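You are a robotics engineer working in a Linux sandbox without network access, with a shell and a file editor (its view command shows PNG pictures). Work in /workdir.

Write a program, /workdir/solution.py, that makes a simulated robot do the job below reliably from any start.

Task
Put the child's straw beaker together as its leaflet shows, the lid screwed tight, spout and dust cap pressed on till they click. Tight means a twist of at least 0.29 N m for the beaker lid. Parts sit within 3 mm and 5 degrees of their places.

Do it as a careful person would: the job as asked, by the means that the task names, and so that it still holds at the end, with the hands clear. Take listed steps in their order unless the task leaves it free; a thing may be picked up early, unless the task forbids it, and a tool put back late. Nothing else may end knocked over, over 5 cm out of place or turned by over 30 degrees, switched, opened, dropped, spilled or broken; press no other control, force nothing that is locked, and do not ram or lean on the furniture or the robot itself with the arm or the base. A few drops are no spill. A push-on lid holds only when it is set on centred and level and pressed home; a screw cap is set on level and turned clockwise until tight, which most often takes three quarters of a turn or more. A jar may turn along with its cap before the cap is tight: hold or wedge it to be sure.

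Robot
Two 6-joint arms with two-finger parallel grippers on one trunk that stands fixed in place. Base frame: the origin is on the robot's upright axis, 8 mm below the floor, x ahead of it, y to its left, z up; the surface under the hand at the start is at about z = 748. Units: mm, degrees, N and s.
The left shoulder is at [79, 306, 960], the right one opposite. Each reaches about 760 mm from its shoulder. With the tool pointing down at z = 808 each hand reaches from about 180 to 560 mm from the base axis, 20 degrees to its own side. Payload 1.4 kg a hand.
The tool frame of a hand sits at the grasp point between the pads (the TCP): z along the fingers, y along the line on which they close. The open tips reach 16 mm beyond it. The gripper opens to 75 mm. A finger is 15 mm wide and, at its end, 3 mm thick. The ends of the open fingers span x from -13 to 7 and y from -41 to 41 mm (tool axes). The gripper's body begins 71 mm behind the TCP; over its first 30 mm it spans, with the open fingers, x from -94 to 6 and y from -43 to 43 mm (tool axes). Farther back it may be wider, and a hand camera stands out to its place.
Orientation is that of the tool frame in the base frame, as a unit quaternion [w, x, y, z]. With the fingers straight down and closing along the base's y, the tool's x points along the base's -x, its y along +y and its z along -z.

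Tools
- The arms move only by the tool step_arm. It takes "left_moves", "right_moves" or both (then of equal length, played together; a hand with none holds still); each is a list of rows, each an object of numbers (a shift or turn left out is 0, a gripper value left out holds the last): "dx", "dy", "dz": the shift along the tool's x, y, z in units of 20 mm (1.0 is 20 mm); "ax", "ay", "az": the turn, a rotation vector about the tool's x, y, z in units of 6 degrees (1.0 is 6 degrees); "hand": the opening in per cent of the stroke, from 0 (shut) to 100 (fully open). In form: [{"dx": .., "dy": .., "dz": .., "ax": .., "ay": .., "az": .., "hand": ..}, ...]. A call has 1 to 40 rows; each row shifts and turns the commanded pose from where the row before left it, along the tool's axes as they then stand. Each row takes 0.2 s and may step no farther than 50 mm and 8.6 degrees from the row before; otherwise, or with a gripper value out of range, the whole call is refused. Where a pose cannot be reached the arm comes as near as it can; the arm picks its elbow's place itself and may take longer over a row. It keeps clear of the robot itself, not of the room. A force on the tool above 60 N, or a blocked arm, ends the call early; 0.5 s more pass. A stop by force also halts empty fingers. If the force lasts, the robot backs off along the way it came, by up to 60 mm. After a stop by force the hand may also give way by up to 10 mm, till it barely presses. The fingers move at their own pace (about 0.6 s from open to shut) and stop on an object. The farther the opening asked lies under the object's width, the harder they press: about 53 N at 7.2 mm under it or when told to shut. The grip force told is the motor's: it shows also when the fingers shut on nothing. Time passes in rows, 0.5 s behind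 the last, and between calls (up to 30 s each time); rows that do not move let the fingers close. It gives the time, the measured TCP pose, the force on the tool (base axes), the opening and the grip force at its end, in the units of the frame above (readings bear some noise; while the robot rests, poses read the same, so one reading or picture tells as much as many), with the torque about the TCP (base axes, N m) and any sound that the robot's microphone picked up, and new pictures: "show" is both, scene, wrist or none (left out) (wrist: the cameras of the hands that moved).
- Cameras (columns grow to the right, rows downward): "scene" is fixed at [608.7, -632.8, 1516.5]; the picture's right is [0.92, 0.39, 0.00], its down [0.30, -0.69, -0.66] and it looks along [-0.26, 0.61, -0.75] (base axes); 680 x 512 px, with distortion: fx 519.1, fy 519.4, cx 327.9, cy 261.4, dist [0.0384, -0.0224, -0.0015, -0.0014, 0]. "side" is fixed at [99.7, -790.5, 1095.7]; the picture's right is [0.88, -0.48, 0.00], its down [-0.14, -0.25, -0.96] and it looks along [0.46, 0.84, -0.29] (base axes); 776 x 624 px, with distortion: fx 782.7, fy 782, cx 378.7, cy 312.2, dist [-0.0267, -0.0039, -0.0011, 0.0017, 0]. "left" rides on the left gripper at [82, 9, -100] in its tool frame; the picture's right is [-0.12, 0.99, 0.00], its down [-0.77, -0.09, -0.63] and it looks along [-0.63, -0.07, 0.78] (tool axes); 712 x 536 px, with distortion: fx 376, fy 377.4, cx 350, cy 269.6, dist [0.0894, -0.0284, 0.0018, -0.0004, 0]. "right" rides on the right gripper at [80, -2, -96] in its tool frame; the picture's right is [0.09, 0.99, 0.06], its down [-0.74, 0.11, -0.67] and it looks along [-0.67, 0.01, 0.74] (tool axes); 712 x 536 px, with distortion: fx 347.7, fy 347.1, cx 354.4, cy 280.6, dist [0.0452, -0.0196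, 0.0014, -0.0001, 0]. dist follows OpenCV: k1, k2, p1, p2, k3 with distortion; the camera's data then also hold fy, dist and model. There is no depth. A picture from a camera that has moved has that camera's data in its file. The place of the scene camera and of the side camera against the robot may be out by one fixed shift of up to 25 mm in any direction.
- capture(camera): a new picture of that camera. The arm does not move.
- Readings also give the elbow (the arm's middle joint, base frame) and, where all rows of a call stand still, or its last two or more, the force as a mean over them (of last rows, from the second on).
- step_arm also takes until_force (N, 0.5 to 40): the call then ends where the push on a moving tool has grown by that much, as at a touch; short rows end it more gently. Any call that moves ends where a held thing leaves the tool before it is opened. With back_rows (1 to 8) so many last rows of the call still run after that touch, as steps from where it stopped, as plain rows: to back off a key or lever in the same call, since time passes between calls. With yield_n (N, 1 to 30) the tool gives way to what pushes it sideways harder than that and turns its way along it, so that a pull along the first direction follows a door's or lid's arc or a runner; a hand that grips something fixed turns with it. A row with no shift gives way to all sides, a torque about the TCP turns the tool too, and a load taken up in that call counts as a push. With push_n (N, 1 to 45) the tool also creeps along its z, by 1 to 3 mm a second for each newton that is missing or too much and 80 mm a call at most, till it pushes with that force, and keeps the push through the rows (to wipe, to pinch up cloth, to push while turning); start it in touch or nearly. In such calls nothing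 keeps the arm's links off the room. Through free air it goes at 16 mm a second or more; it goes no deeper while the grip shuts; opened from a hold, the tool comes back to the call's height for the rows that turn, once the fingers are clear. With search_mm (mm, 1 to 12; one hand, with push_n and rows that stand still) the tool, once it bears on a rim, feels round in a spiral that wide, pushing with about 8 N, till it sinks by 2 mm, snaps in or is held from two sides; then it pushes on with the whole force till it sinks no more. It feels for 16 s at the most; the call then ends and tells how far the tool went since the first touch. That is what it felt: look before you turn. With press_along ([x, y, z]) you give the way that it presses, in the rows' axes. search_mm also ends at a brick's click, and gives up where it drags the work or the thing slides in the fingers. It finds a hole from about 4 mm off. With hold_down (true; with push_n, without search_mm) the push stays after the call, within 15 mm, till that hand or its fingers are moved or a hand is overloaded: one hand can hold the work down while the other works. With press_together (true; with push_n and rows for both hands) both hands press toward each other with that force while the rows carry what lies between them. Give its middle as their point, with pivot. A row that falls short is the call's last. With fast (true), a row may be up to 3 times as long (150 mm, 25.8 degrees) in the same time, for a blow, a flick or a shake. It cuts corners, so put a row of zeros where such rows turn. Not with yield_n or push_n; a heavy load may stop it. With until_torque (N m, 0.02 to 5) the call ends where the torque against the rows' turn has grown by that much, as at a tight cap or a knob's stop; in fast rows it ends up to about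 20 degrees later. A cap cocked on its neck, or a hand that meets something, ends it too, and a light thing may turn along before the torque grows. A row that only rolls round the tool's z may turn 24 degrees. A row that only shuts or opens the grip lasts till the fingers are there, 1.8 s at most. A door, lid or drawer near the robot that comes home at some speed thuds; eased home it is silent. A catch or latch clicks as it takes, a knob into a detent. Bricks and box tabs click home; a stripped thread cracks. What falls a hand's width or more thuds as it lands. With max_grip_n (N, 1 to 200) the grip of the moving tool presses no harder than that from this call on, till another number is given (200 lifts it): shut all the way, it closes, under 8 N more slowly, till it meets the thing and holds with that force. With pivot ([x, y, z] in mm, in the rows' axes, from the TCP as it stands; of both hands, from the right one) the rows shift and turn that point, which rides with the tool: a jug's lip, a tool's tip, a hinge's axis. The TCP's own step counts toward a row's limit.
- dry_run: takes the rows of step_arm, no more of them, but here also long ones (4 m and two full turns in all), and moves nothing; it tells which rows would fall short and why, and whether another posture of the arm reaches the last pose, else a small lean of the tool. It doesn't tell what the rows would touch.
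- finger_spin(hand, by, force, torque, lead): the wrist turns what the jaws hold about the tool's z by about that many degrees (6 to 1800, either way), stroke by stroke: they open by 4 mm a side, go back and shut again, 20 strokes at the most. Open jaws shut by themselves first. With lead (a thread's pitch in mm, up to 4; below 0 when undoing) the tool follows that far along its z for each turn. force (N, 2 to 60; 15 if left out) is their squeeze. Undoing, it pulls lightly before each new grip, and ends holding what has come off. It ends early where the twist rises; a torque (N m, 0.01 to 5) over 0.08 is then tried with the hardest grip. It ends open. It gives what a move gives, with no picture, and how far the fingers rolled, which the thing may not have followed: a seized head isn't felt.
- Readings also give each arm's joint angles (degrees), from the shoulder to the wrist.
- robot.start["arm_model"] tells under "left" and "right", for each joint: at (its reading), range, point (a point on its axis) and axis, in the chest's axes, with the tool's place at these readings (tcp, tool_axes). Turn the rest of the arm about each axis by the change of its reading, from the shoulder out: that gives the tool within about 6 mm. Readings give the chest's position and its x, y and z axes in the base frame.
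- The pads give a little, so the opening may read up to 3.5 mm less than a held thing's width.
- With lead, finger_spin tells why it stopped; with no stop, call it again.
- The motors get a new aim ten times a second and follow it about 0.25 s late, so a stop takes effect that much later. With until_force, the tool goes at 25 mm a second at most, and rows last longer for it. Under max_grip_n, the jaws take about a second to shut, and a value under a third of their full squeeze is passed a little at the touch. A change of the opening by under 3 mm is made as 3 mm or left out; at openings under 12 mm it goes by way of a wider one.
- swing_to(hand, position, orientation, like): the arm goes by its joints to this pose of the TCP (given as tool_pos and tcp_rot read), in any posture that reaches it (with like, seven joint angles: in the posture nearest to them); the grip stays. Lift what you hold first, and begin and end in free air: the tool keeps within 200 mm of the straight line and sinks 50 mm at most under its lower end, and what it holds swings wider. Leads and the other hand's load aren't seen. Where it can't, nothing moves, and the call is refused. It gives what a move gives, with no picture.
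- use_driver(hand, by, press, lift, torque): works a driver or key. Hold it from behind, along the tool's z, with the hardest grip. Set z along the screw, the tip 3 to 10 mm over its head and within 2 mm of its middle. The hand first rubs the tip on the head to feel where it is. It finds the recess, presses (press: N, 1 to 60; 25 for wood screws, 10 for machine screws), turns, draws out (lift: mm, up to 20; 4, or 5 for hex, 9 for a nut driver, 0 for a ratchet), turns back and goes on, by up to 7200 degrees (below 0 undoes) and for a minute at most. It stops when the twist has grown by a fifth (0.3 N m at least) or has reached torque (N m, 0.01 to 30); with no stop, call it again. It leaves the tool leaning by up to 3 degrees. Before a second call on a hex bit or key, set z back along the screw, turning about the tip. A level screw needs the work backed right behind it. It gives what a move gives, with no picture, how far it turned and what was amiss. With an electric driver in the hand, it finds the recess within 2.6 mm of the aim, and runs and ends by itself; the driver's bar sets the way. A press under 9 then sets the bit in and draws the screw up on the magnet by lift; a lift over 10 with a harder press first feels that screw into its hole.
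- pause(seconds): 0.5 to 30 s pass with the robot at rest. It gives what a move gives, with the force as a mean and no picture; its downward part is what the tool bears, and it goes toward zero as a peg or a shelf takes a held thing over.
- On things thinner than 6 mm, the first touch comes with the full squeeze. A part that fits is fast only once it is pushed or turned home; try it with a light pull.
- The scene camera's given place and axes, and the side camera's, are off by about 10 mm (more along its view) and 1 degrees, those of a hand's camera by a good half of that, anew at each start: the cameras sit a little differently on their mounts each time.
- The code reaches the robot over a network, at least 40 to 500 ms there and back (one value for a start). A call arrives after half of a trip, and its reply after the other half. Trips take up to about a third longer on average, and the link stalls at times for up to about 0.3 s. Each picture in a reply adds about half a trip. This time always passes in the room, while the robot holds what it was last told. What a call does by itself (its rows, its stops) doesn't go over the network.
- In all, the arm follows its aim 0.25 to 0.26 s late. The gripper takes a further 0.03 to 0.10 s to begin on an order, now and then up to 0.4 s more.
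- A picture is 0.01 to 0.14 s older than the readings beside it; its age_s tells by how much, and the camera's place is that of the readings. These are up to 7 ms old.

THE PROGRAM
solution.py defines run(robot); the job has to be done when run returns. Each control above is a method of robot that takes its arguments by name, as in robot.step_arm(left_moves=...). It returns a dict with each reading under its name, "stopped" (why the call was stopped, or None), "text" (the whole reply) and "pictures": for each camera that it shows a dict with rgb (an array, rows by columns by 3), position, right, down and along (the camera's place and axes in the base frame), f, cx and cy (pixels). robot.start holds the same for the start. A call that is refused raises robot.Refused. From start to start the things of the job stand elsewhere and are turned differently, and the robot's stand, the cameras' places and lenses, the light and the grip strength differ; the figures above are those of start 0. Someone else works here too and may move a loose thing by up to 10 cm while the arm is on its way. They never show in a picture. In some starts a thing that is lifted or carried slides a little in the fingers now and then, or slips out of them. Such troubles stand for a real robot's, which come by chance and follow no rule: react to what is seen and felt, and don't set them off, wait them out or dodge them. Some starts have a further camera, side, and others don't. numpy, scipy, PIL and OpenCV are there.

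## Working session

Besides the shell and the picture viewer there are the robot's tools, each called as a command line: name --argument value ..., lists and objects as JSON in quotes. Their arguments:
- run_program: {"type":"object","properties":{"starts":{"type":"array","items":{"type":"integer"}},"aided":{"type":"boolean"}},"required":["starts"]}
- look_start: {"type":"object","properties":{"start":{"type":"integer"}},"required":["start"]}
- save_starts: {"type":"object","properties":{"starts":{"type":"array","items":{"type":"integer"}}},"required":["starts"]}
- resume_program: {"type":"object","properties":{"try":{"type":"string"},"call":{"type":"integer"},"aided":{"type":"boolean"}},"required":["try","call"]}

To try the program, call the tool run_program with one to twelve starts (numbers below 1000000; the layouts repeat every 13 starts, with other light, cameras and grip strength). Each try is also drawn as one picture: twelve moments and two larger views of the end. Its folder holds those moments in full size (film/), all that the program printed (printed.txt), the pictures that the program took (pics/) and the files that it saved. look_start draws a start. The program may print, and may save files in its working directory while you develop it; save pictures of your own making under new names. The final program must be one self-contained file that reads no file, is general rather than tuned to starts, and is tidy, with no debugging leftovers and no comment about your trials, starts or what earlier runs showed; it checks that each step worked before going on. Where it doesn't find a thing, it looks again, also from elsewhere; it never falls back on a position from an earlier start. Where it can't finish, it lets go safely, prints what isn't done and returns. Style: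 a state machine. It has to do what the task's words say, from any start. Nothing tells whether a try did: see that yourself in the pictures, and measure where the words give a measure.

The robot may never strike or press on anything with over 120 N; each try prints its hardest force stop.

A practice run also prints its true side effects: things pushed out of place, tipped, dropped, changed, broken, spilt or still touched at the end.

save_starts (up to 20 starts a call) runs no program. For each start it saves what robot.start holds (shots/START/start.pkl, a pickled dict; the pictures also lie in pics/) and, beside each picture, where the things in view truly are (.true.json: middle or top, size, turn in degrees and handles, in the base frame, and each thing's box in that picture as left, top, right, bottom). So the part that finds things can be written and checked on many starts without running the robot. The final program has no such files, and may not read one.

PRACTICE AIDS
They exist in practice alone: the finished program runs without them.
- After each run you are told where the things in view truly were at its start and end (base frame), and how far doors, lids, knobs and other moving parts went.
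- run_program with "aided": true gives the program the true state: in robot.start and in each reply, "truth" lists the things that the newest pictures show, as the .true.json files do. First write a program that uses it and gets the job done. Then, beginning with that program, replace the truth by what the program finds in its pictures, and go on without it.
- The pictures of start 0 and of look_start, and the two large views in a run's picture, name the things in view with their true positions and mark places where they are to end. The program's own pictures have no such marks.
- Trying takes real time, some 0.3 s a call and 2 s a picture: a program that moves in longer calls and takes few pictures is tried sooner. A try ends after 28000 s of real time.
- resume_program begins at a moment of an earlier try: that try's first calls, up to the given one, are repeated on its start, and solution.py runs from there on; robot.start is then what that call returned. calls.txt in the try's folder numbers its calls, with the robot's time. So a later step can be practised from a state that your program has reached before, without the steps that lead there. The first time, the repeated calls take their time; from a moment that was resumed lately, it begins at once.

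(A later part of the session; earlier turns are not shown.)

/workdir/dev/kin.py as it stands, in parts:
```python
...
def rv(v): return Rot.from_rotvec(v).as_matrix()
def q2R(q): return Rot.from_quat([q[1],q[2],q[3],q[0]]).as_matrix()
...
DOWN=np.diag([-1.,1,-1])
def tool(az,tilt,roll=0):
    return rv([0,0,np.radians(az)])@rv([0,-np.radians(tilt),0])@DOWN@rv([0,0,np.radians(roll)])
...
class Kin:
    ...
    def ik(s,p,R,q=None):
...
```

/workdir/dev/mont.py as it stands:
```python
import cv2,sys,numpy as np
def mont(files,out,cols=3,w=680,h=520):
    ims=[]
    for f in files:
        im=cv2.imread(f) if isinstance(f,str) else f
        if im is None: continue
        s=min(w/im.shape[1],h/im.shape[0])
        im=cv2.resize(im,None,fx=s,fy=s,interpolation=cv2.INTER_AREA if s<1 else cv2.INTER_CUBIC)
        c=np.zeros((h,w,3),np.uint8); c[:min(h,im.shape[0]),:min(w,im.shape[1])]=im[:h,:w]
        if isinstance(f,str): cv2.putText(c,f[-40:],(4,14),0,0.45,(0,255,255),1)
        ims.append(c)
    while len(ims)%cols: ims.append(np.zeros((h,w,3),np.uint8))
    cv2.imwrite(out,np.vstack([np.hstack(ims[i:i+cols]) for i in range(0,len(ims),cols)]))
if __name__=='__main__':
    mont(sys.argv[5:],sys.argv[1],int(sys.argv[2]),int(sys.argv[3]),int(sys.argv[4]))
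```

```bash
cd /workdir; cat > dev/e2.py <<'E'
def run(robot):
    log=[('start',robot.start)]
    K={h:Kin(robot.start,h) for h in('left','right')}
    T={t['name']:t for t in robot.start['truth']}
    def call(n,**k):
        try: r=getattr(robot,n)(**k)
        except robot.Refused as e:
            print('refused',n,e); return None
        log.append((n,k,r))
        if r.get('stopped'): print(r['stopped'])
        return r
    cmd={h:(np.array(robot.start[h+'_tool_pos']),q2R(robot.start[h+'_tcp_rot'])) for h in K}
    def go(h,way,show='wrist',hand=100):
        rows=[]
        for p,R in way:
            p0,R0=cmd[h]; w=Rot.from_matrix(R0.T@R).as_rotvec()
            n=int(max(np.linalg.norm(p-p0)/40,np.degrees(np.linalg.norm(w))/8))+1
            for i in range(n):
                d=(R0@rv(w*i/n)).T@(p-p0)/n/20; a=np.degrees(w)/n/6
                rows.append(dict(dx=d[0],dy=d[1],dz=d[2],ax=a[0],ay=a[1],az=a[2],hand=hand))
            cmd[h]=(p,R)
        rows+= [dict(dx=0)]*2
        while rows:
            r=call('step_arm',**{h+'_moves':rows[:40]},show=show if len(rows)<=40 else 'none'); rows=rows[40:]
        e=np.array(r[h+'_tool_pos'])-p
        if np.linalg.norm(e)>8: print(h,'off',e.round(1))
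    HP=np.array([[x,y,16] for x in(-13,7) for y in(-41,0,41)]+[[x,y,-71] for x in(-94,-44,6) for y in(-70,0,70)]+[[-50,y,-30] for y in(-50,0,50)]+[[82,0,-80]],float)
    z0=T['straw beaker body']['foot_top_z'][0]
    def free(p,R):
        P=HP@R.T+p
        if P[:,2].min()<z0+35: return False
        for n,t in T.items():
            rad=max(t['size'][:2])/2+(0 if 'board' in n else 35)
            m=np.linalg.norm(P[:,:2]-t['centre'][:2],axis=1)<rad
            if m.any() and P[m,2].min()<t['foot_top_z'][1]+(5 if 'board' in n else 20): return False
        return P[:,0].max()<690
    rng=np.random.default_rng(1)
    for h,sg in(('left',1),('right',-1)):
        for name,t in T.items():
            c=np.array(t['centre'])
            if 'body' not in name and (c[1]-T['straw beaker body']['centre'][1])*sg<0: continue
            n=0
            for k in range(1500):
                az=np.degrees(np.arctan2(c[1]-sg*300,c[0]-60))
                R=tool(az+rng.uniform(-70,70),rng.uniform(-20,45),rng.uniform(-30,30))
                far='board' in name
                dz=rng.uniform(150,250) if far else rng.uniform(10,70)+k*.05
                p=c-R@[82-(dz+100)*rng.uniform(.3,.65),rng.uniform(-10,10),dz]
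                if not free(p,R): continue
                q,e=K[h].ik(p,R)
                if e>1 or q[3]>1.45 or q[2]<.4: continue
                pu=p.copy();pu[2]=max(p[2],z0+170)
                q,e=K[h].ik(pu,R)
                if e>1 or q[3]>1.5: continue
                p0,R0=cmd[h];p0=p0.copy();p0[2]=max(p0[2],z0+170)
                go(h,[(p0,R0),(pu,R),(p,R)]); n+=1
                if n>=(10 if far else 5): break
            print(h,name,n)
        p0,R0=cmd[h];p0=p0.copy();p0[2]=max(p0[2],z0+170)
        go(h,[(p0,R0),(np.array([300.,sg*400,1000]),DOWN)])
    for h,o,sg in(('left','right',1),('right','left',-1)):
        go(o,[(np.array([330.,-sg*200,1010]),tool(sg*75,55))])
        for roll in(-90,-45,0,45,90,135):
            for w in(100,0):
                go(h,[(np.array([370.,sg*30,960]),tool(-sg*roll,0))],show='none',hand=w)
                call('capture',camera=o)
        go(h,[(np.array([300.,sg*400,1000]),DOWN)])
        go(o,[(np.array([300.,-sg*400,1000]),DOWN)])
    pickle.dump(log,open('log.pkl','wb'))
E
cat dev/kin.py dev/e2.py > solution.py
```

```text
(no output)
```

run_program --starts '[9,10,7,3]' --aided true

```text
start 9: the program ran to its end; ended at 287 s after 121 calls; force stops 0; side effects: none; picture: runs/004_start9/film.png
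truly, at the start (base frame, mm): straw beaker body middle [430.0, 206.0, 788.0], turned -175.0 degrees; handle ring middle [477.0, 503.0, 770.0], turned 8.0 degrees; fruit strainer middle [501.0, -161.0, 771.0], turned 136.0 degrees; sealing ring middle [299.0, 380.0, 758.0], turned -100.0 degrees; straw middle [518.0, -103.0, 805.0], turned -140.0 degrees; beaker lid middle [576.0, -7.0, 761.0], turned -134.0 degrees; spout middle [432.0, -257.0, 749.0], turned 132.0 degrees; dust cap middle [294.0, 552.0, 770.0], turned -104.0 degrees; drying board middle [353.0, 451.0, 772.0], turned -82.0 degrees; straw board middle [444.0, -39.0, 761.0], turned -76.0 degrees
truly, at the end (base frame, mm): straw beaker body middle [430.0, 206.0, 788.0], turned -175.0 degrees; handle ring middle [477.0, 503.0, 770.0], turned 8.0 degrees; fruit strainer middle [501.0, -161.0, 771.0], turned 136.0 degrees; sealing ring middle [299.0, 380.0, 758.0], turned -100.0 degrees; straw middle [518.0, -103.0, 805.0], turned -140.0 degrees; beaker lid middle [576.0, -7.0, 761.0], turned -134.0 degrees; spout middle [432.0, -257.0, 749.0], turned 132.0 degrees; dust cap middle [294.0, 552.0, 770.0], turned -104.0 degrees; drying board middle [353.0, 451.0, 772.0], turned -82.0 degrees; beaker leaflet middle [695.0, 261.0, 869.0], turned -83.0 degrees
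left straw beaker body 5
left off [2.1 1.9 8.3]
left off [2.8 2.  9.7]
left handle ring 5
left sealing ring 5
left dust cap 5
left off [11.8 32.1 23.1]
left off [12.9 24.2  6.8]
left off [ 8.9 25.   6.1]
left off [ 27.4  43.  -20.5]
left off [ 24.2  32.8 -13.7]
left off [58.1 94.  -6. ]
left off [ 45.8  55.4 -17.7]
left off [ 3.7 57.9 -8.4]
left off [ 12.6  43.7 -15.2]
left off [ 65.2  50.8 -20.5]
left drying board 10
left off [ 29.   52.8 -20.6]
right off [ 2.9 -0.   8.8]
right off [1.3 2.4 9.7]
right off [1.8 1.5 9.7]
right off [1.9 1.4 8.6]
right straw beaker body 5
right off [1.3 1.6 8. ]
right off [1.9 1.4 9. ]
right off [2.3 2.1 8.3]
right off [2.7 0.8 8.4]
right fruit strainer 5
right off [ 2.5 -0.9  7.7]
right off [2.5 0.9 7.6]
right straw 5
right off [1.4 1.4 9.6]
right off [-1.8 -2.4 -8.1]
right off [ -2.   -1.6 -13.1]
right off [ 1.5  2.7 10.1]
right off [ 1.6  0.2 11.4]
right beaker lid 5
right spout 5
right straw board 10
left off [-93.1  52.    5.7]
left off [-93.9  50.7   5.7]
left off [-92.7  49.7   6.3]
left off [-92.8  49.3   6.5]
left off [-92.2  49.5   6.3]
left off [-92.6  48.9   6.5]
left off [-92.1  48.7   5. ]
left off [-92.   48.4   4.9]
left off [-91.5  48.1   4. ]
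left off [-91.7  47.5   4.1]
left off [-91.1  46.8   5.3]
left off [-92.   47.9   5. ]
left off [ 29.3  49.2 -14.2]
left off [-17.9 138.9 -13.9]
right off [ -2.9 -24.1   5. ]
right off [ -3.5 -23.3   4.8]
right off [ -5.  -22.8   5. ]
right off [ -4.  -22.2   5.5]
right off [ -2.6 -23.3   5.2]
right off [ -2.5 -23.    5. ]
right off [ -2.1 -22.4   5.7]
right off [ -2.3 -21.9   5.7]
right off [ -2.8 -23.4  -0.8]
right off [ -3.3 -23.5  -0.8]
right off [ -2.  -23.1   0.7]
right off [ -1.8 -22.7   0.6]
right off [ 31.6 -26.3   2.1]
left off [ -2.6 -29.8   4.4]

start 10: the program ran to its end; ended at 305 s after 121 calls; force stops 0; side effects: none; picture: runs/004_start10/film.png
truly, at the start (base frame, mm): straw beaker body middle [486.0, 47.0, 778.0], turned -67.0 degrees; handle ring middle [555.0, 396.0, 762.0], turned -167.0 degrees; fruit strainer middle [357.0, 414.0, 764.0], turned 174.0 degrees; sealing ring middle [405.0, 254.0, 752.0], turned 115.0 degrees; straw middle [576.0, -197.0, 794.0], turned 40.0 degrees; beaker lid middle [509.0, -119.0, 754.0], turned 91.0 degrees; spout middle [419.0, -99.0, 751.0], turned -30.0 degrees; dust cap middle [576.0, -254.0, 763.0], turned -115.0 degrees; drying board middle [459.0, 312.0, 764.0], turned -88.0 degrees; straw board middle [490.0, -171.0, 755.0], turned -75.0 degrees
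truly, at the end (base frame, mm): straw beaker body middle [567.0, 85.0, 778.0], turned -67.0 degrees; handle ring middle [555.0, 396.0, 762.0], turned -167.0 degrees; fruit strainer middle [357.0, 414.0, 764.0], turned 174.0 degrees; sealing ring middle [405.0, 254.0, 752.0], turned 115.0 degrees; straw middle [576.0, -197.0, 794.0], turned 40.0 degrees; beaker lid middle [509.0, -119.0, 754.0], turned 91.0 degrees; spout middle [419.0, -99.0, 751.0], turned -30.0 degrees; dust cap middle [576.0, -254.0, 763.0], turned -115.0 degrees; drying board middle [459.0, 312.0, 764.0], turned -88.0 degrees; straw board middle [490.0, -171.0, 755.0], turned -75.0 degrees
left straw beaker body 5
left off [2.7 2.7 9.2]
left off [3.5 1.2 9.7]
left handle ring 5
left fruit strainer 5
left sealing ring 5
left drying board 10
right off [1.1 1.5 8.1]
right off [ 0.3  1.9 10.6]
right off [0.9 1.2 9.5]
right straw beaker body 5
right off [2.1 2.1 7.8]
right off [1.4 0.  8.2]
right off [2.8 0.4 9.5]
right off [ 2.7 -0.2  8. ]
right off [ 1.4 -0.9 10. ]
right straw 5
right off [ 0.8 -0.8  8.2]
right off [2.7 3.  7.6]
right off [2.  0.4 8.6]
right off [1.2 0.7 8. ]
right off [0.9 3.9 7.9]
right beaker lid 5
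right off [1.4 3.1 7.4]
right off [0.8 3.9 8.1]
right off [3.  0.1 9. ]
right off [2.  2.6 8. ]
right spout 5
right off [2.5 1.9 8.7]
right off [ 2.2 -0.  10.2]
right off [2.1 0.4 9.5]
right off [4.4 0.  8.5]
right dust cap 5
right straw board 10
left off [-5.2 24.4  3.6]
left off [-4.4 23.9  3.9]
left off [-5.6 22.8  3.8]
left off [-5.9 23.   3.8]
left off [-4.8 24.7  5.1]
left off [-4.3 24.3  4.9]
left off [-3.3 24.3  5.6]
left off [-3.4 23.7  5.7]
left off [-3.5 22.6 -1.3]
left off [-3.2 22.6 -1.2]
left off [-2.6 24.6 -0.2]
left off [-3.1 24.2 -0.7]
left off [31.2 26.7  2.4]
left off [13.6 29.3  6.7]
right off [ -3.4 -23.7   3.6]
right off [ -3.1 -23.7   3.7]
right off [ -3.  -22.3   4.4]
right off [ -3.1 -22.3   4.8]
right off [ -2.6 -24.4   4.8]
right off [ -2.4 -23.5   4.4]
right off [ -1.9 -23.6   4.9]
right off [ -2.  -23.6   5.1]
right off [ -3.5 -23.3  -0.7]
right off [ -3.8 -23.5  -0.6]
right off [ -2.9 -23.7  -0.4]
right off [ -3.3 -23.9  -1.2]
right off [ 31.5 -27.7   2.2]
left off [31.4 24.2  3.6]

start 7: the program ran to its end; ended at 321 s after 121 calls; force stops 0; side effects: none; picture: runs/004_start7/film.png
truly, at the start (base frame, mm): straw beaker body middle [471.0, 115.0, 791.0], turned -128.0 degrees; handle ring middle [525.0, 363.0, 767.0], turned -177.0 degrees; fruit strainer middle [446.0, 455.0, 776.0], turned 40.0 degrees; sealing ring middle [376.0, 287.0, 764.0], turned -136.0 degrees; straw middle [565.0, -189.0, 807.0], turned 160.0 degrees; beaker lid middle [591.0, -44.0, 767.0], turned -160.0 degrees; spout middle [516.0, -143.0, 763.0], turned -50.0 degrees; dust cap middle [491.0, -251.0, 775.0], turned 176.0 degrees; drying board middle [439.0, 342.0, 777.0], turned -94.0 degrees; straw board middle [489.0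, -135.0, 767.0], turned -90.0 degrees
truly, at the end (base frame, mm): straw beaker body middle [471.0, 115.0, 791.0], turned -128.0 degrees; handle ring middle [525.0, 363.0, 767.0], turned -177.0 degrees; fruit strainer middle [446.0, 455.0, 776.0], turned 40.0 degrees; sealing ring middle [376.0, 287.0, 764.0], turned -136.0 degrees; straw middle [565.0, -189.0, 807.0], turned 160.0 degrees; beaker lid middle [591.0, -44.0, 767.0], turned -160.0 degrees; spout middle [516.0, -143.0, 763.0], turned -50.0 degrees; dust cap middle [491.0, -251.0, 775.0], turned 176.0 degrees; drying board middle [439.0, 342.0, 777.0], turned -94.0 degrees; straw board middle [489.0, -135.0, 767.0], turned -90.0 degrees
left off [ 2.1 -1.8  8.2]
left off [ 1.  -2.9  7.5]
left straw beaker body 5
left off [2.1 0.9 8.5]
left off [ 3.3 -2.4  9.1]
left off [2.3 3.7 8.6]
left handle ring 5
left off [2.9 0.9 7.4]
left off [2.3 3.6 7.4]
left off [3.  1.7 8.8]
left fruit strainer 5
left sealing ring 5
left drying board 10
right off [0.9 1.2 8.8]
right off [-0.5  0.8  8. ]
right off [ 1.  0. 10.]
right straw beaker body 5
right off [0.5 4.1 7.2]
right straw 5
right off [ 1.9 -1.2  9.7]
right off [ 2.5 -1.   8.7]
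right off [1.4 1.9 8.7]
right off [0.2 2.  9.8]
right beaker lid 5
right off [1.5 3.9 9.1]
right off [2.1 1.1 8.1]
right off [1.4 2.  8.3]
right spout 5
right dust cap 5
right straw board 10
left off [-2.9 23.3  4. ]
left off [-2.8 23.5  3.1]
left off [-2.6 22.9  4. ]
left off [-2.3 22.7  4. ]
left off [-1.9 23.8  3.8]
left off [-2.  24.3  3.8]
left off [-0.6 23.4  3.3]
left off [-1.8 24.2  4. ]
left off [ 0.4 24.  -1.1]
left off [-1.1 23.6 -1.4]
left off [ 0.  23.4 -1. ]
left off [-0.2 23.6 -1.3]
left off [33.2 28.2  3.2]
left off [14.6 28.4  6.2]
right off [ -4.5 -23.5   3.7]
right off [ -4.8 -23.2   3.8]
right off [ -4.8 -21.7   3.8]
right off [ -4.6 -21.    4.5]
right off [ -4.7 -23.3   3.9]
right off [ -4.6 -23.4   3.9]
right off [ -2.5 -22.7   3.7]
right off [ -3.3 -22.3   2.5]
right off [ -3.2 -22.1  -1.7]
right off [ -4.1 -23.1  -1.6]
right off [ -3.9 -22.3  -1.6]
right off [ -4.  -22.4  -1.7]
right off [ 31.  -27.5   3. ]
left off [32.9 26.3  2.9]

start 3: the program ran to its end; ended at 255 s after 121 calls; force stops 0; side effects: none; picture: runs/004_start3/film.png
truly, at the start (base frame, mm): straw beaker body middle [489.0, -75.0, 781.0], turned -26.0 degrees; handle ring middle [586.0, 256.0, 769.0], turned -165.0 degrees; fruit strainer middle [498.0, 370.0, 755.0], turned 146.0 degrees; sealing ring middle [433.0, 144.0, 755.0], turned -70.0 degrees; straw middle [534.0, -358.0, 797.0], turned -160.0 degrees; beaker lid middle [346.0, -265.0, 757.0], turned 71.0 degrees; spout middle [600.0, -254.0, 746.0], turned -141.0 degrees; dust cap middle [578.0, -302.0, 766.0], turned -96.0 degrees; straw board middle [481.0, -335.0, 758.0], turned -77.0 degrees; drying board middle [503.0, 185.0, 767.0], turned -104.0 degrees
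truly, at the end (base frame, mm): straw beaker body middle [489.0, -75.0, 781.0], turned -26.0 degrees; handle ring middle [586.0, 256.0, 769.0], turned -165.0 degrees; fruit strainer middle [498.0, 370.0, 755.0], turned 146.0 degrees; sealing ring middle [433.0, 144.0, 755.0], turned -70.0 degrees; straw middle [534.0, -358.0, 797.0], turned -160.0 degrees; beaker lid middle [346.0, -265.0, 757.0], turned 71.0 degrees; spout middle [600.0, -254.0, 746.0], turned -141.0 degrees; dust cap middle [578.0, -302.0, 766.0], turned -96.0 degrees; straw board middle [481.0, -335.0, 758.0], turned -77.0 degrees; drying board middle [503.0, 185.0, 767.0], turned -104.0 degrees
left off [4.  1.2 9.6]
left off [3.5 0.5 9.7]
left off [3.5 0.8 8.6]
left off [14.  11.1 38.7]
left off [48.  -3.6 58.5]
left straw beaker body 5
left off [ -61.9 -220.1  113.6]
left off [ -56.7 -220.   117.1]
left off [ -52.6 -228.3  119.7]
left off [ -59.4 -233.5  109.5]
left off [ -52.8 -208.7  115.2]
left handle ring 5
left off [   1.3 -349.3  129.7]
left off [  29.9 -343.1  138.4]
left off [   6.9 -327.2  141.9]
left off [  16.2 -345.   148.1]
left off [   4.2 -330.4  161.3]
left fruit strainer 5
left off [ 76.9 -90.  163.4]
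left off [ 65.2 -82.8 168.9]
left off [ 78.5 -98.1 180. ]
left off [  57.9 -105.2  183.6]
left off [ 62.8 -84.4 184.5]
left sealing ring 5
left off [  88.4 -149.5  117.1]
left off [  37.5 -182.1  101.6]
left off [  50.6 -164.7   81.9]
left off [  42.3 -199.5   56.9]
left off [  80.8 -166.1   43. ]
left off [ -15.5 -172.    48.9]
left off [ 22.8 -57.5  97.6]
left off [  87.5 -253.4   95.3]
left off [  51.1 -274.7   99.3]
left off [  55.1 -232.1   71.4]
left drying board 10
left off [  52.8 -233.9  -46.4]
right off [ 2.1  3.  10.9]
right off [2.4 4.  9.7]
right off [3.6 0.2 8.8]
right straw beaker body 5
right off [ 5.3 -2.   9. ]
right off [ 3.8 -1.3  8.3]
right straw 5
right beaker lid 5
right off [ 4.6 -0.3 11. ]
right off [ 1.1  0.7 11.1]
right off [ 2.9 -2.5 10.3]
right off [ 1.6  1.3 10.5]
right spout 5
right off [2.4 0.4 8.6]
right dust cap 5
right straw board 10
left off [  37.6 -129.1  127. ]
left off [  37.9 -129.5  127. ]
left off [  35.8 -130.6  126.7]
left off [  36.3 -130.5  125.3]
left off [  35.9 -129.7  123.7]
left off [  36.  -130.2  122.5]
left off [  34.8 -128.1  119.2]
left off [  34.6 -128.4  116.4]
left off [  34.2 -126.9  110.1]
left off [  33.  -127.1  118.4]
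left off [  31.5 -125.1  122. ]
left off [  31.7 -125.8  116.9]
left off [  94.8 -502.9   82.8]
left off [ 136.1 -448.   181. ]
right off [ -47.8 -259.8   29.3]
right off [ -47.8 -259.3   29.3]
right off [ -48.  -259.9   29.2]
right off [ -48.  -260.1   29.2]
right off [ -48.1 -260.2   29.2]
right off [ -48.1 -260.2   29.2]
right off [ -48.1 -260.2   29.2]
right off [ -48.1 -260.2   29.2]
right off [ -48.1 -260.2   29.2]
right off [ -48.1 -260.2   29.2]
right off [ -48.1 -260.2   29.2]
right off [ -48.1 -260.2   29.2]
right off [ 21.9 109.8 -10.8]
left off [  88.9 -504.3   74. ]
```

```bash
cd /workdir; python3 - <<'E'
import pickle,collections
seen=collections.Counter()
for s in (9,3,10):
    log=pickle.load(open(f'runs/004_start{s}/log.pkl','rb'))
    base=set(log[0][1])
    for i,e in enumerate(log[1:]):
        for k in e[2]:
            if k not in base and 'mean' not in k and 'allow' not in k:
                seen[k]+=1
                if k!='taken': print(s,i+1,k,':',str(e[2][k])[:200])
    for e in log[1:]:
        for t in e[2].get('truth',[]):
            if 'leaf' in t['name'] and not seen[s]: print(t); seen[s]=1
E
python3 dev/mont.py v/a.jpg 4 500 376 $(ls runs/004_start10/pics/*.png | tail -n 26 | head -n 12)
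```

```text
9 21 left hand out of reach, approached as far as the arm can : row 7 (row 7: the arm would meet the robot's body; short by 33.0 mm and 7.0 degrees)
9 22 left hand out of reach, approached as far as the arm can : row 7 (row 7: joint 4 at its end (1 is at the shoulder); short by 6.0 mm and 2.0 degrees)
9 24 left hand out of reach, approached as far as the arm can : row 7 (row 7: joint 4 at its end (1 is at the shoulder); short by 16.0 mm and 8.0 degrees)
9 95 left hand out of reach, approached as far as the arm can : row 8 (row 8: joint 4 at its end (1 is at the shoulder); short by 16.0 mm and 8.0 degrees)
9 96 right hand out of reach, approached as far as the arm can : row 12 (row 12: joint 6 at its end (1 is at the shoulder); short by 22.0 mm and 5.0 degrees)
9 121 left hand out of reach, approached as far as the arm can : row 3 (row 3: joint 4 at its end (1 is at the shoulder); short by 10.0 mm and 4.0 degrees)
{'name': 'beaker leaflet', 'centre': [695.0, 261.0, 869.0], 'size': [420.0, 193.0, 265.0], 'yaw': -83.0, 'tilt': 0, 'foot_top_z': [736.0, 1002.0]}
3 4 left hand out of reach, approached as far as the arm can : row 10 (row 10: the arm would meet the other arm; short by 5.0 mm and 8.0 degrees)
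3 6 left hand out of reach, approached as far as the arm can : row 4 (row 4: the arm can't take that pose from this posture; short by 33.0 mm and 4.0 degrees)
3 7 left hand out of reach, approached as far as the arm can : row 1 (row 1: the arm can't take that pose from this posture; short by 28.0 mm and 0.0 degrees)
3 8 left hand out of reach, approached as far as the arm can : row 1 (row 1: the arm can't take that pose from this posture; short by 30.0 mm and 0.0 degrees)
3 9 left hand out of reach, approached as far as the arm can : row 1 (row 1: the arm can't take that pose from this posture; short by 33.0 mm and 0.0 degrees)
3 10 left hand out of reach, approached as far as the arm can : row 1 (row 1: the arm can't take that pose from this posture; short by 28.0 mm and 0.0 degrees)
3 11 left hand out of reach, approached as far as the arm can : row 1 (row 1: the arm can't take that pose from this posture; short by 29.0 mm and 0.0 degrees)
3 12 left hand out of reach, approached as far as the arm can : row 1 (row 1: the arm can't take that pose from this posture; short by 34.0 mm and 0.0 degrees)
3 13 left hand out of reach, approached as far as the arm can : row 1 (row 1: the arm can't take that pose from this posture; short by 17.0 mm and 0.0 degrees)
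3 14 left hand out of reach, approached as far as the arm can : row 1 (row 1: the arm can't take that pose from this posture; short by 36.0 mm and 0.0 degrees)
3 15 left hand out of reach, approached as far as the arm can : row 1 (row 1: joint 4 at its end (1 is at the shoulder); short by 29.0 mm and 0.0 degrees)
3 16 left hand out of reach, approached as far as the arm can : row 1 (row 1: the arm can't take that pose from this posture; short by 18.0 mm and 0.0 degrees)
3 17 left hand out of reach, approached as far as the arm can : row 1 (row 1: joint 4 at its end (1 is at the shoulder); short by 30.0 mm and 0.0 degrees)
3 18 left hand out of reach, approached as far as the arm can : row 1 (row 1: joint 4 at its end (1 is at the shoulder); short by 34.0 mm and 0.0 degrees)
3 19 left hand out of reach, approached as far as the arm can : row 1 (row 1: joint 4 at its end (1 is at the shoulder); short by 18.0 mm and 0.0 degrees)
3 20 left hand out of reach, approached as far as the arm can : row 1 (row 1: joint 4 at its end (1 is at the shoulder); short by 35.0 mm and 0.0 degrees)
3 21 left hand out of reach, approached as far as the arm can : row 1 (row 1: joint 4 at its end (1 is at the shoulder); short by 36.0 mm and 0.0 degrees)
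3 22 left hand out of reach, approached as far as the arm can : row 1 (row 1: joint 4 at its end (1 is at the shoulder); short by 5.0 mm and 0.0 degrees)
3 23 left hand out of reach, approached as far as the arm can : row 3 (row 3: joint 4 at its end (1 is at the shoulder); short by 10.0 mm and 3.0 degrees)
3 24 left hand out of reach, approached as far as the arm can : row 2 (row 2: joint 4 at its end (1 is at the shoulder); short by 12.0 mm and 5.0 degrees)
3 27 left hand out of reach, approached as far as the arm can : row 2 (row 2: the arm would meet the other arm; short by 9.0 mm and 3.0 degrees)
3 28 left hand out of reach, approached as far as the arm can : row 3 (row 3: joint 4 at its end (1 is at the shoulder); short by 4.0 mm and 1.0 degrees)
3 29 left hand out of reach, approached as far as the arm can : row 7 (row 7: the arm can't take that pose from this posture; short by 6.0 mm and 2.0 degrees)
3 30 left hand out of reach, approached as far as the arm can : row 2 (row 2: the arm can't take that pose from this posture; short by 9.0 mm and 7.0 degrees)
3 69 left hand out of reach, approached as far as the arm can : row 10 (row 10: joint 6 at its end (1 is at the shoulder); short by 14.0 mm and 3.0 degrees)
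3 77 left hand out of reach, approached as far as the arm can : row 1 (row 1: joint 4 at its end (1 is at the shoulder); short by 2.0 mm and 4.0 degrees)
3 81 left hand out of reach, approached as far as the arm can : row 1 (row 1: the arm can't take that pose from this posture; short by 2.0 mm and 4.0 degrees)
3 85 left hand out of reach, approached as far as the arm can : row 1 (row 1: the arm can't take that pose from this posture; short by 2.0 mm and 4.0 degrees)
3 89 left hand out of reach, approached as far as the arm can : row 1 (row 1: the arm can't take that pose from this posture; short by 2.0 mm and 4.0 degrees)
3 93 left hand out of reach, approached as far as the arm can : row 1 (row 1: the arm can't take that pose from this posture; short by 12.0 mm and 4.0 degrees)
3 95 left hand out of reach, approached as far as the arm can : row 12 (row 12: the arm is stretched; short by 5.0 mm and 2.0 degrees)
3 96 right hand out of reach, approached as far as the arm can : row 4 (row 4: the arm would meet the other arm; short by 9.0 mm and 2.0 degrees)
3 100 right hand out of reach, approached as far as the arm can : row 1 (row 1: the arm would meet the other arm; short by 1.0 mm and 7.0 degrees)
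3 104 right hand out of reach, approached as far as the arm can : row 1 (row 1: the arm would meet the other arm; short by 1.0 mm and 8.0 degrees)
3 108 right hand out of reach, approached as far as the arm can : row 1 (row 1: the arm would meet the other arm; short by 0.0 mm and 8.0 degrees)
3 112 right hand out of reach, approached as far as the arm can : row 1 (row 1: the arm would meet the other arm; short by 1.0 mm and 8.0 degrees)
3 116 right hand out of reach, approached as far as the arm can : row 1 (row 1: the arm would meet the other arm; short by 1.0 mm and 8.0 degrees)
3 120 right hand out of reach, approached as far as the arm can : row 1 (row 1: the arm would meet the other arm; short by 22.0 mm and 8.0 degrees)
{'name': 'beaker leaflet', 'centre': [808.0, -90.0, 867.0], 'size': [420.0, 193.0, 265.0], 'yaw': -87.0, 'tilt': 0, 'foot_top_z': [735.0, 1000.0]}
10 69 left hand out of reach, approached as far as the arm can : row 12 (row 12: joint 6 at its end (1 is at the shoulder); short by 23.0 mm and 6.0 degrees)
10 96 right hand out of reach, approached as far as the arm can : row 12 (row 12: joint 6 at its end (1 is at the shoulder); short by 23.0 mm and 5.0 degrees)
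{'name': 'beaker leaflet', 'centre': [791.0, 39.0, 865.0], 'size': [420.0, 193.0, 265.0], 'yaw': -91.0, 'tilt': 0, 'foot_top_z': [732.0, 998.0]}
```

View /workdir/v/a.jpg

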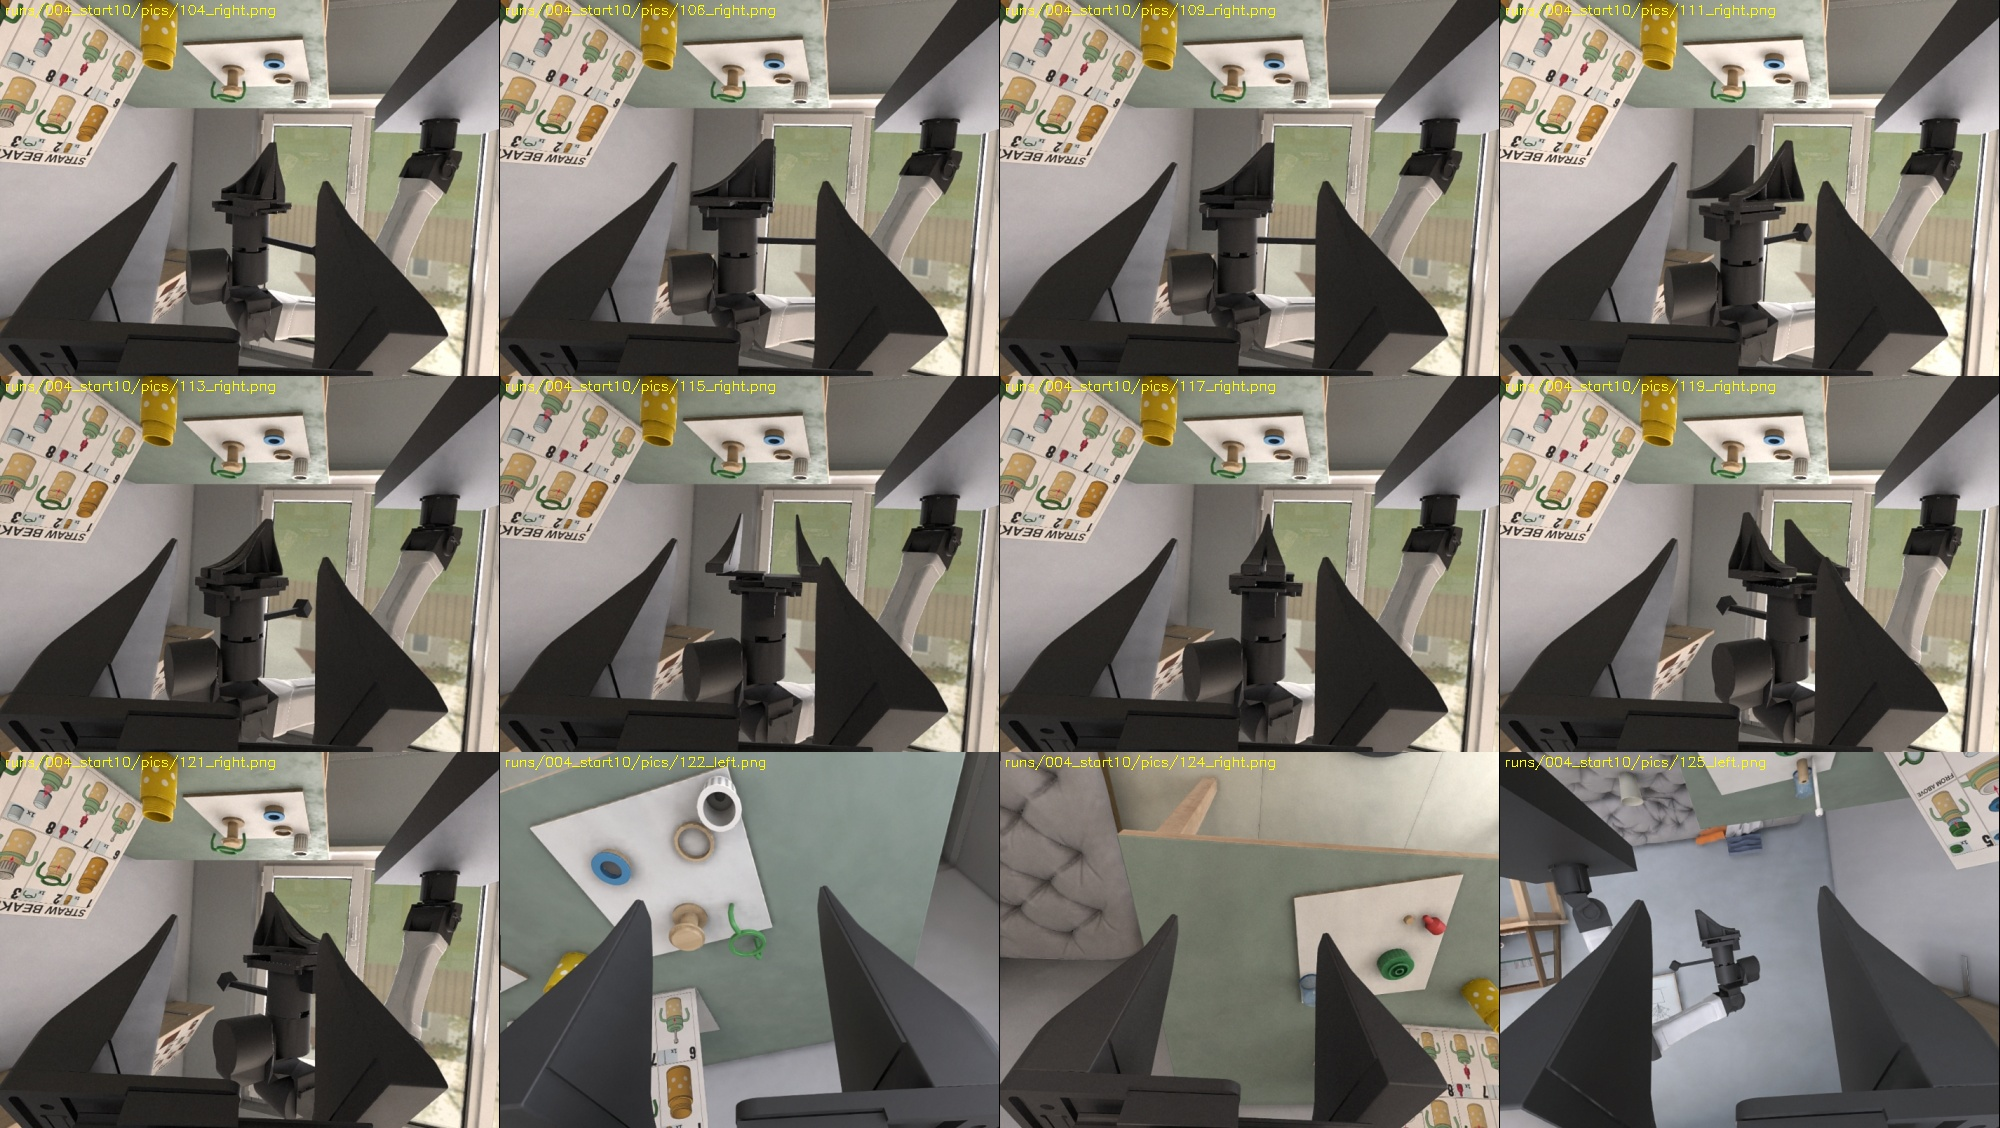

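```bash
cd /workdir; cat > dev/crops.py <<'E'
import pickle,sys,cv2,numpy as np
sys.path.insert(0,'dev')
from mont import mont
C={}
for s in (9,10,7,3):
    log=pickle.load(open(f'runs/004_start{s}/log.pkl','rb'))
    for e in log[1:]:
        r=e[2]
        if len(r.get('pictures',{}))!=1: continue
        im=list(r['pictures'].values())[0]['rgb']
        c=list(r['pictures'].values())[0]
        for t in r['truth']:
            if 'board' in t['name'] or 'leaf' in t['name']: continue
            d=np.array(t['centre'])-c['position'];z=d@c['along']
            if z<50: continue
            u=c['cx']+c['f']*(d@c['right'])/z;v=c['cy']+c['f']*(d@c['down'])/z;hw=max(t['size'])*.62*c['f']/z+22
            if v-hw*.6<0 or v>260 or abs(u-356)>150: continue
            cr=cv2.warpAffine(im[...,::-1],np.array([[-hw/200,0,u+hw],[0,-hw/200,v+hw]]),(400,400),flags=cv2.INTER_CUBIC|cv2.WARP_INVERSE_MAP)
            C.setdefault(t['name'],[]).append((z,s,cr))
for out,names in(('a',['straw beaker body','handle ring','fruit strainer','sealing ring']),('b',['beaker lid','straw','spout','dust cap'])):
    L=[]
    for n in names:
        a=sorted(C[n],key=lambda x:x[0]); L+=[x[2] for x in a[0:10:2]]
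    mont(L,f'v/{out}.jpg',5,400,400)
E
python3 dev/crops.py
```

```text
(no output)
```

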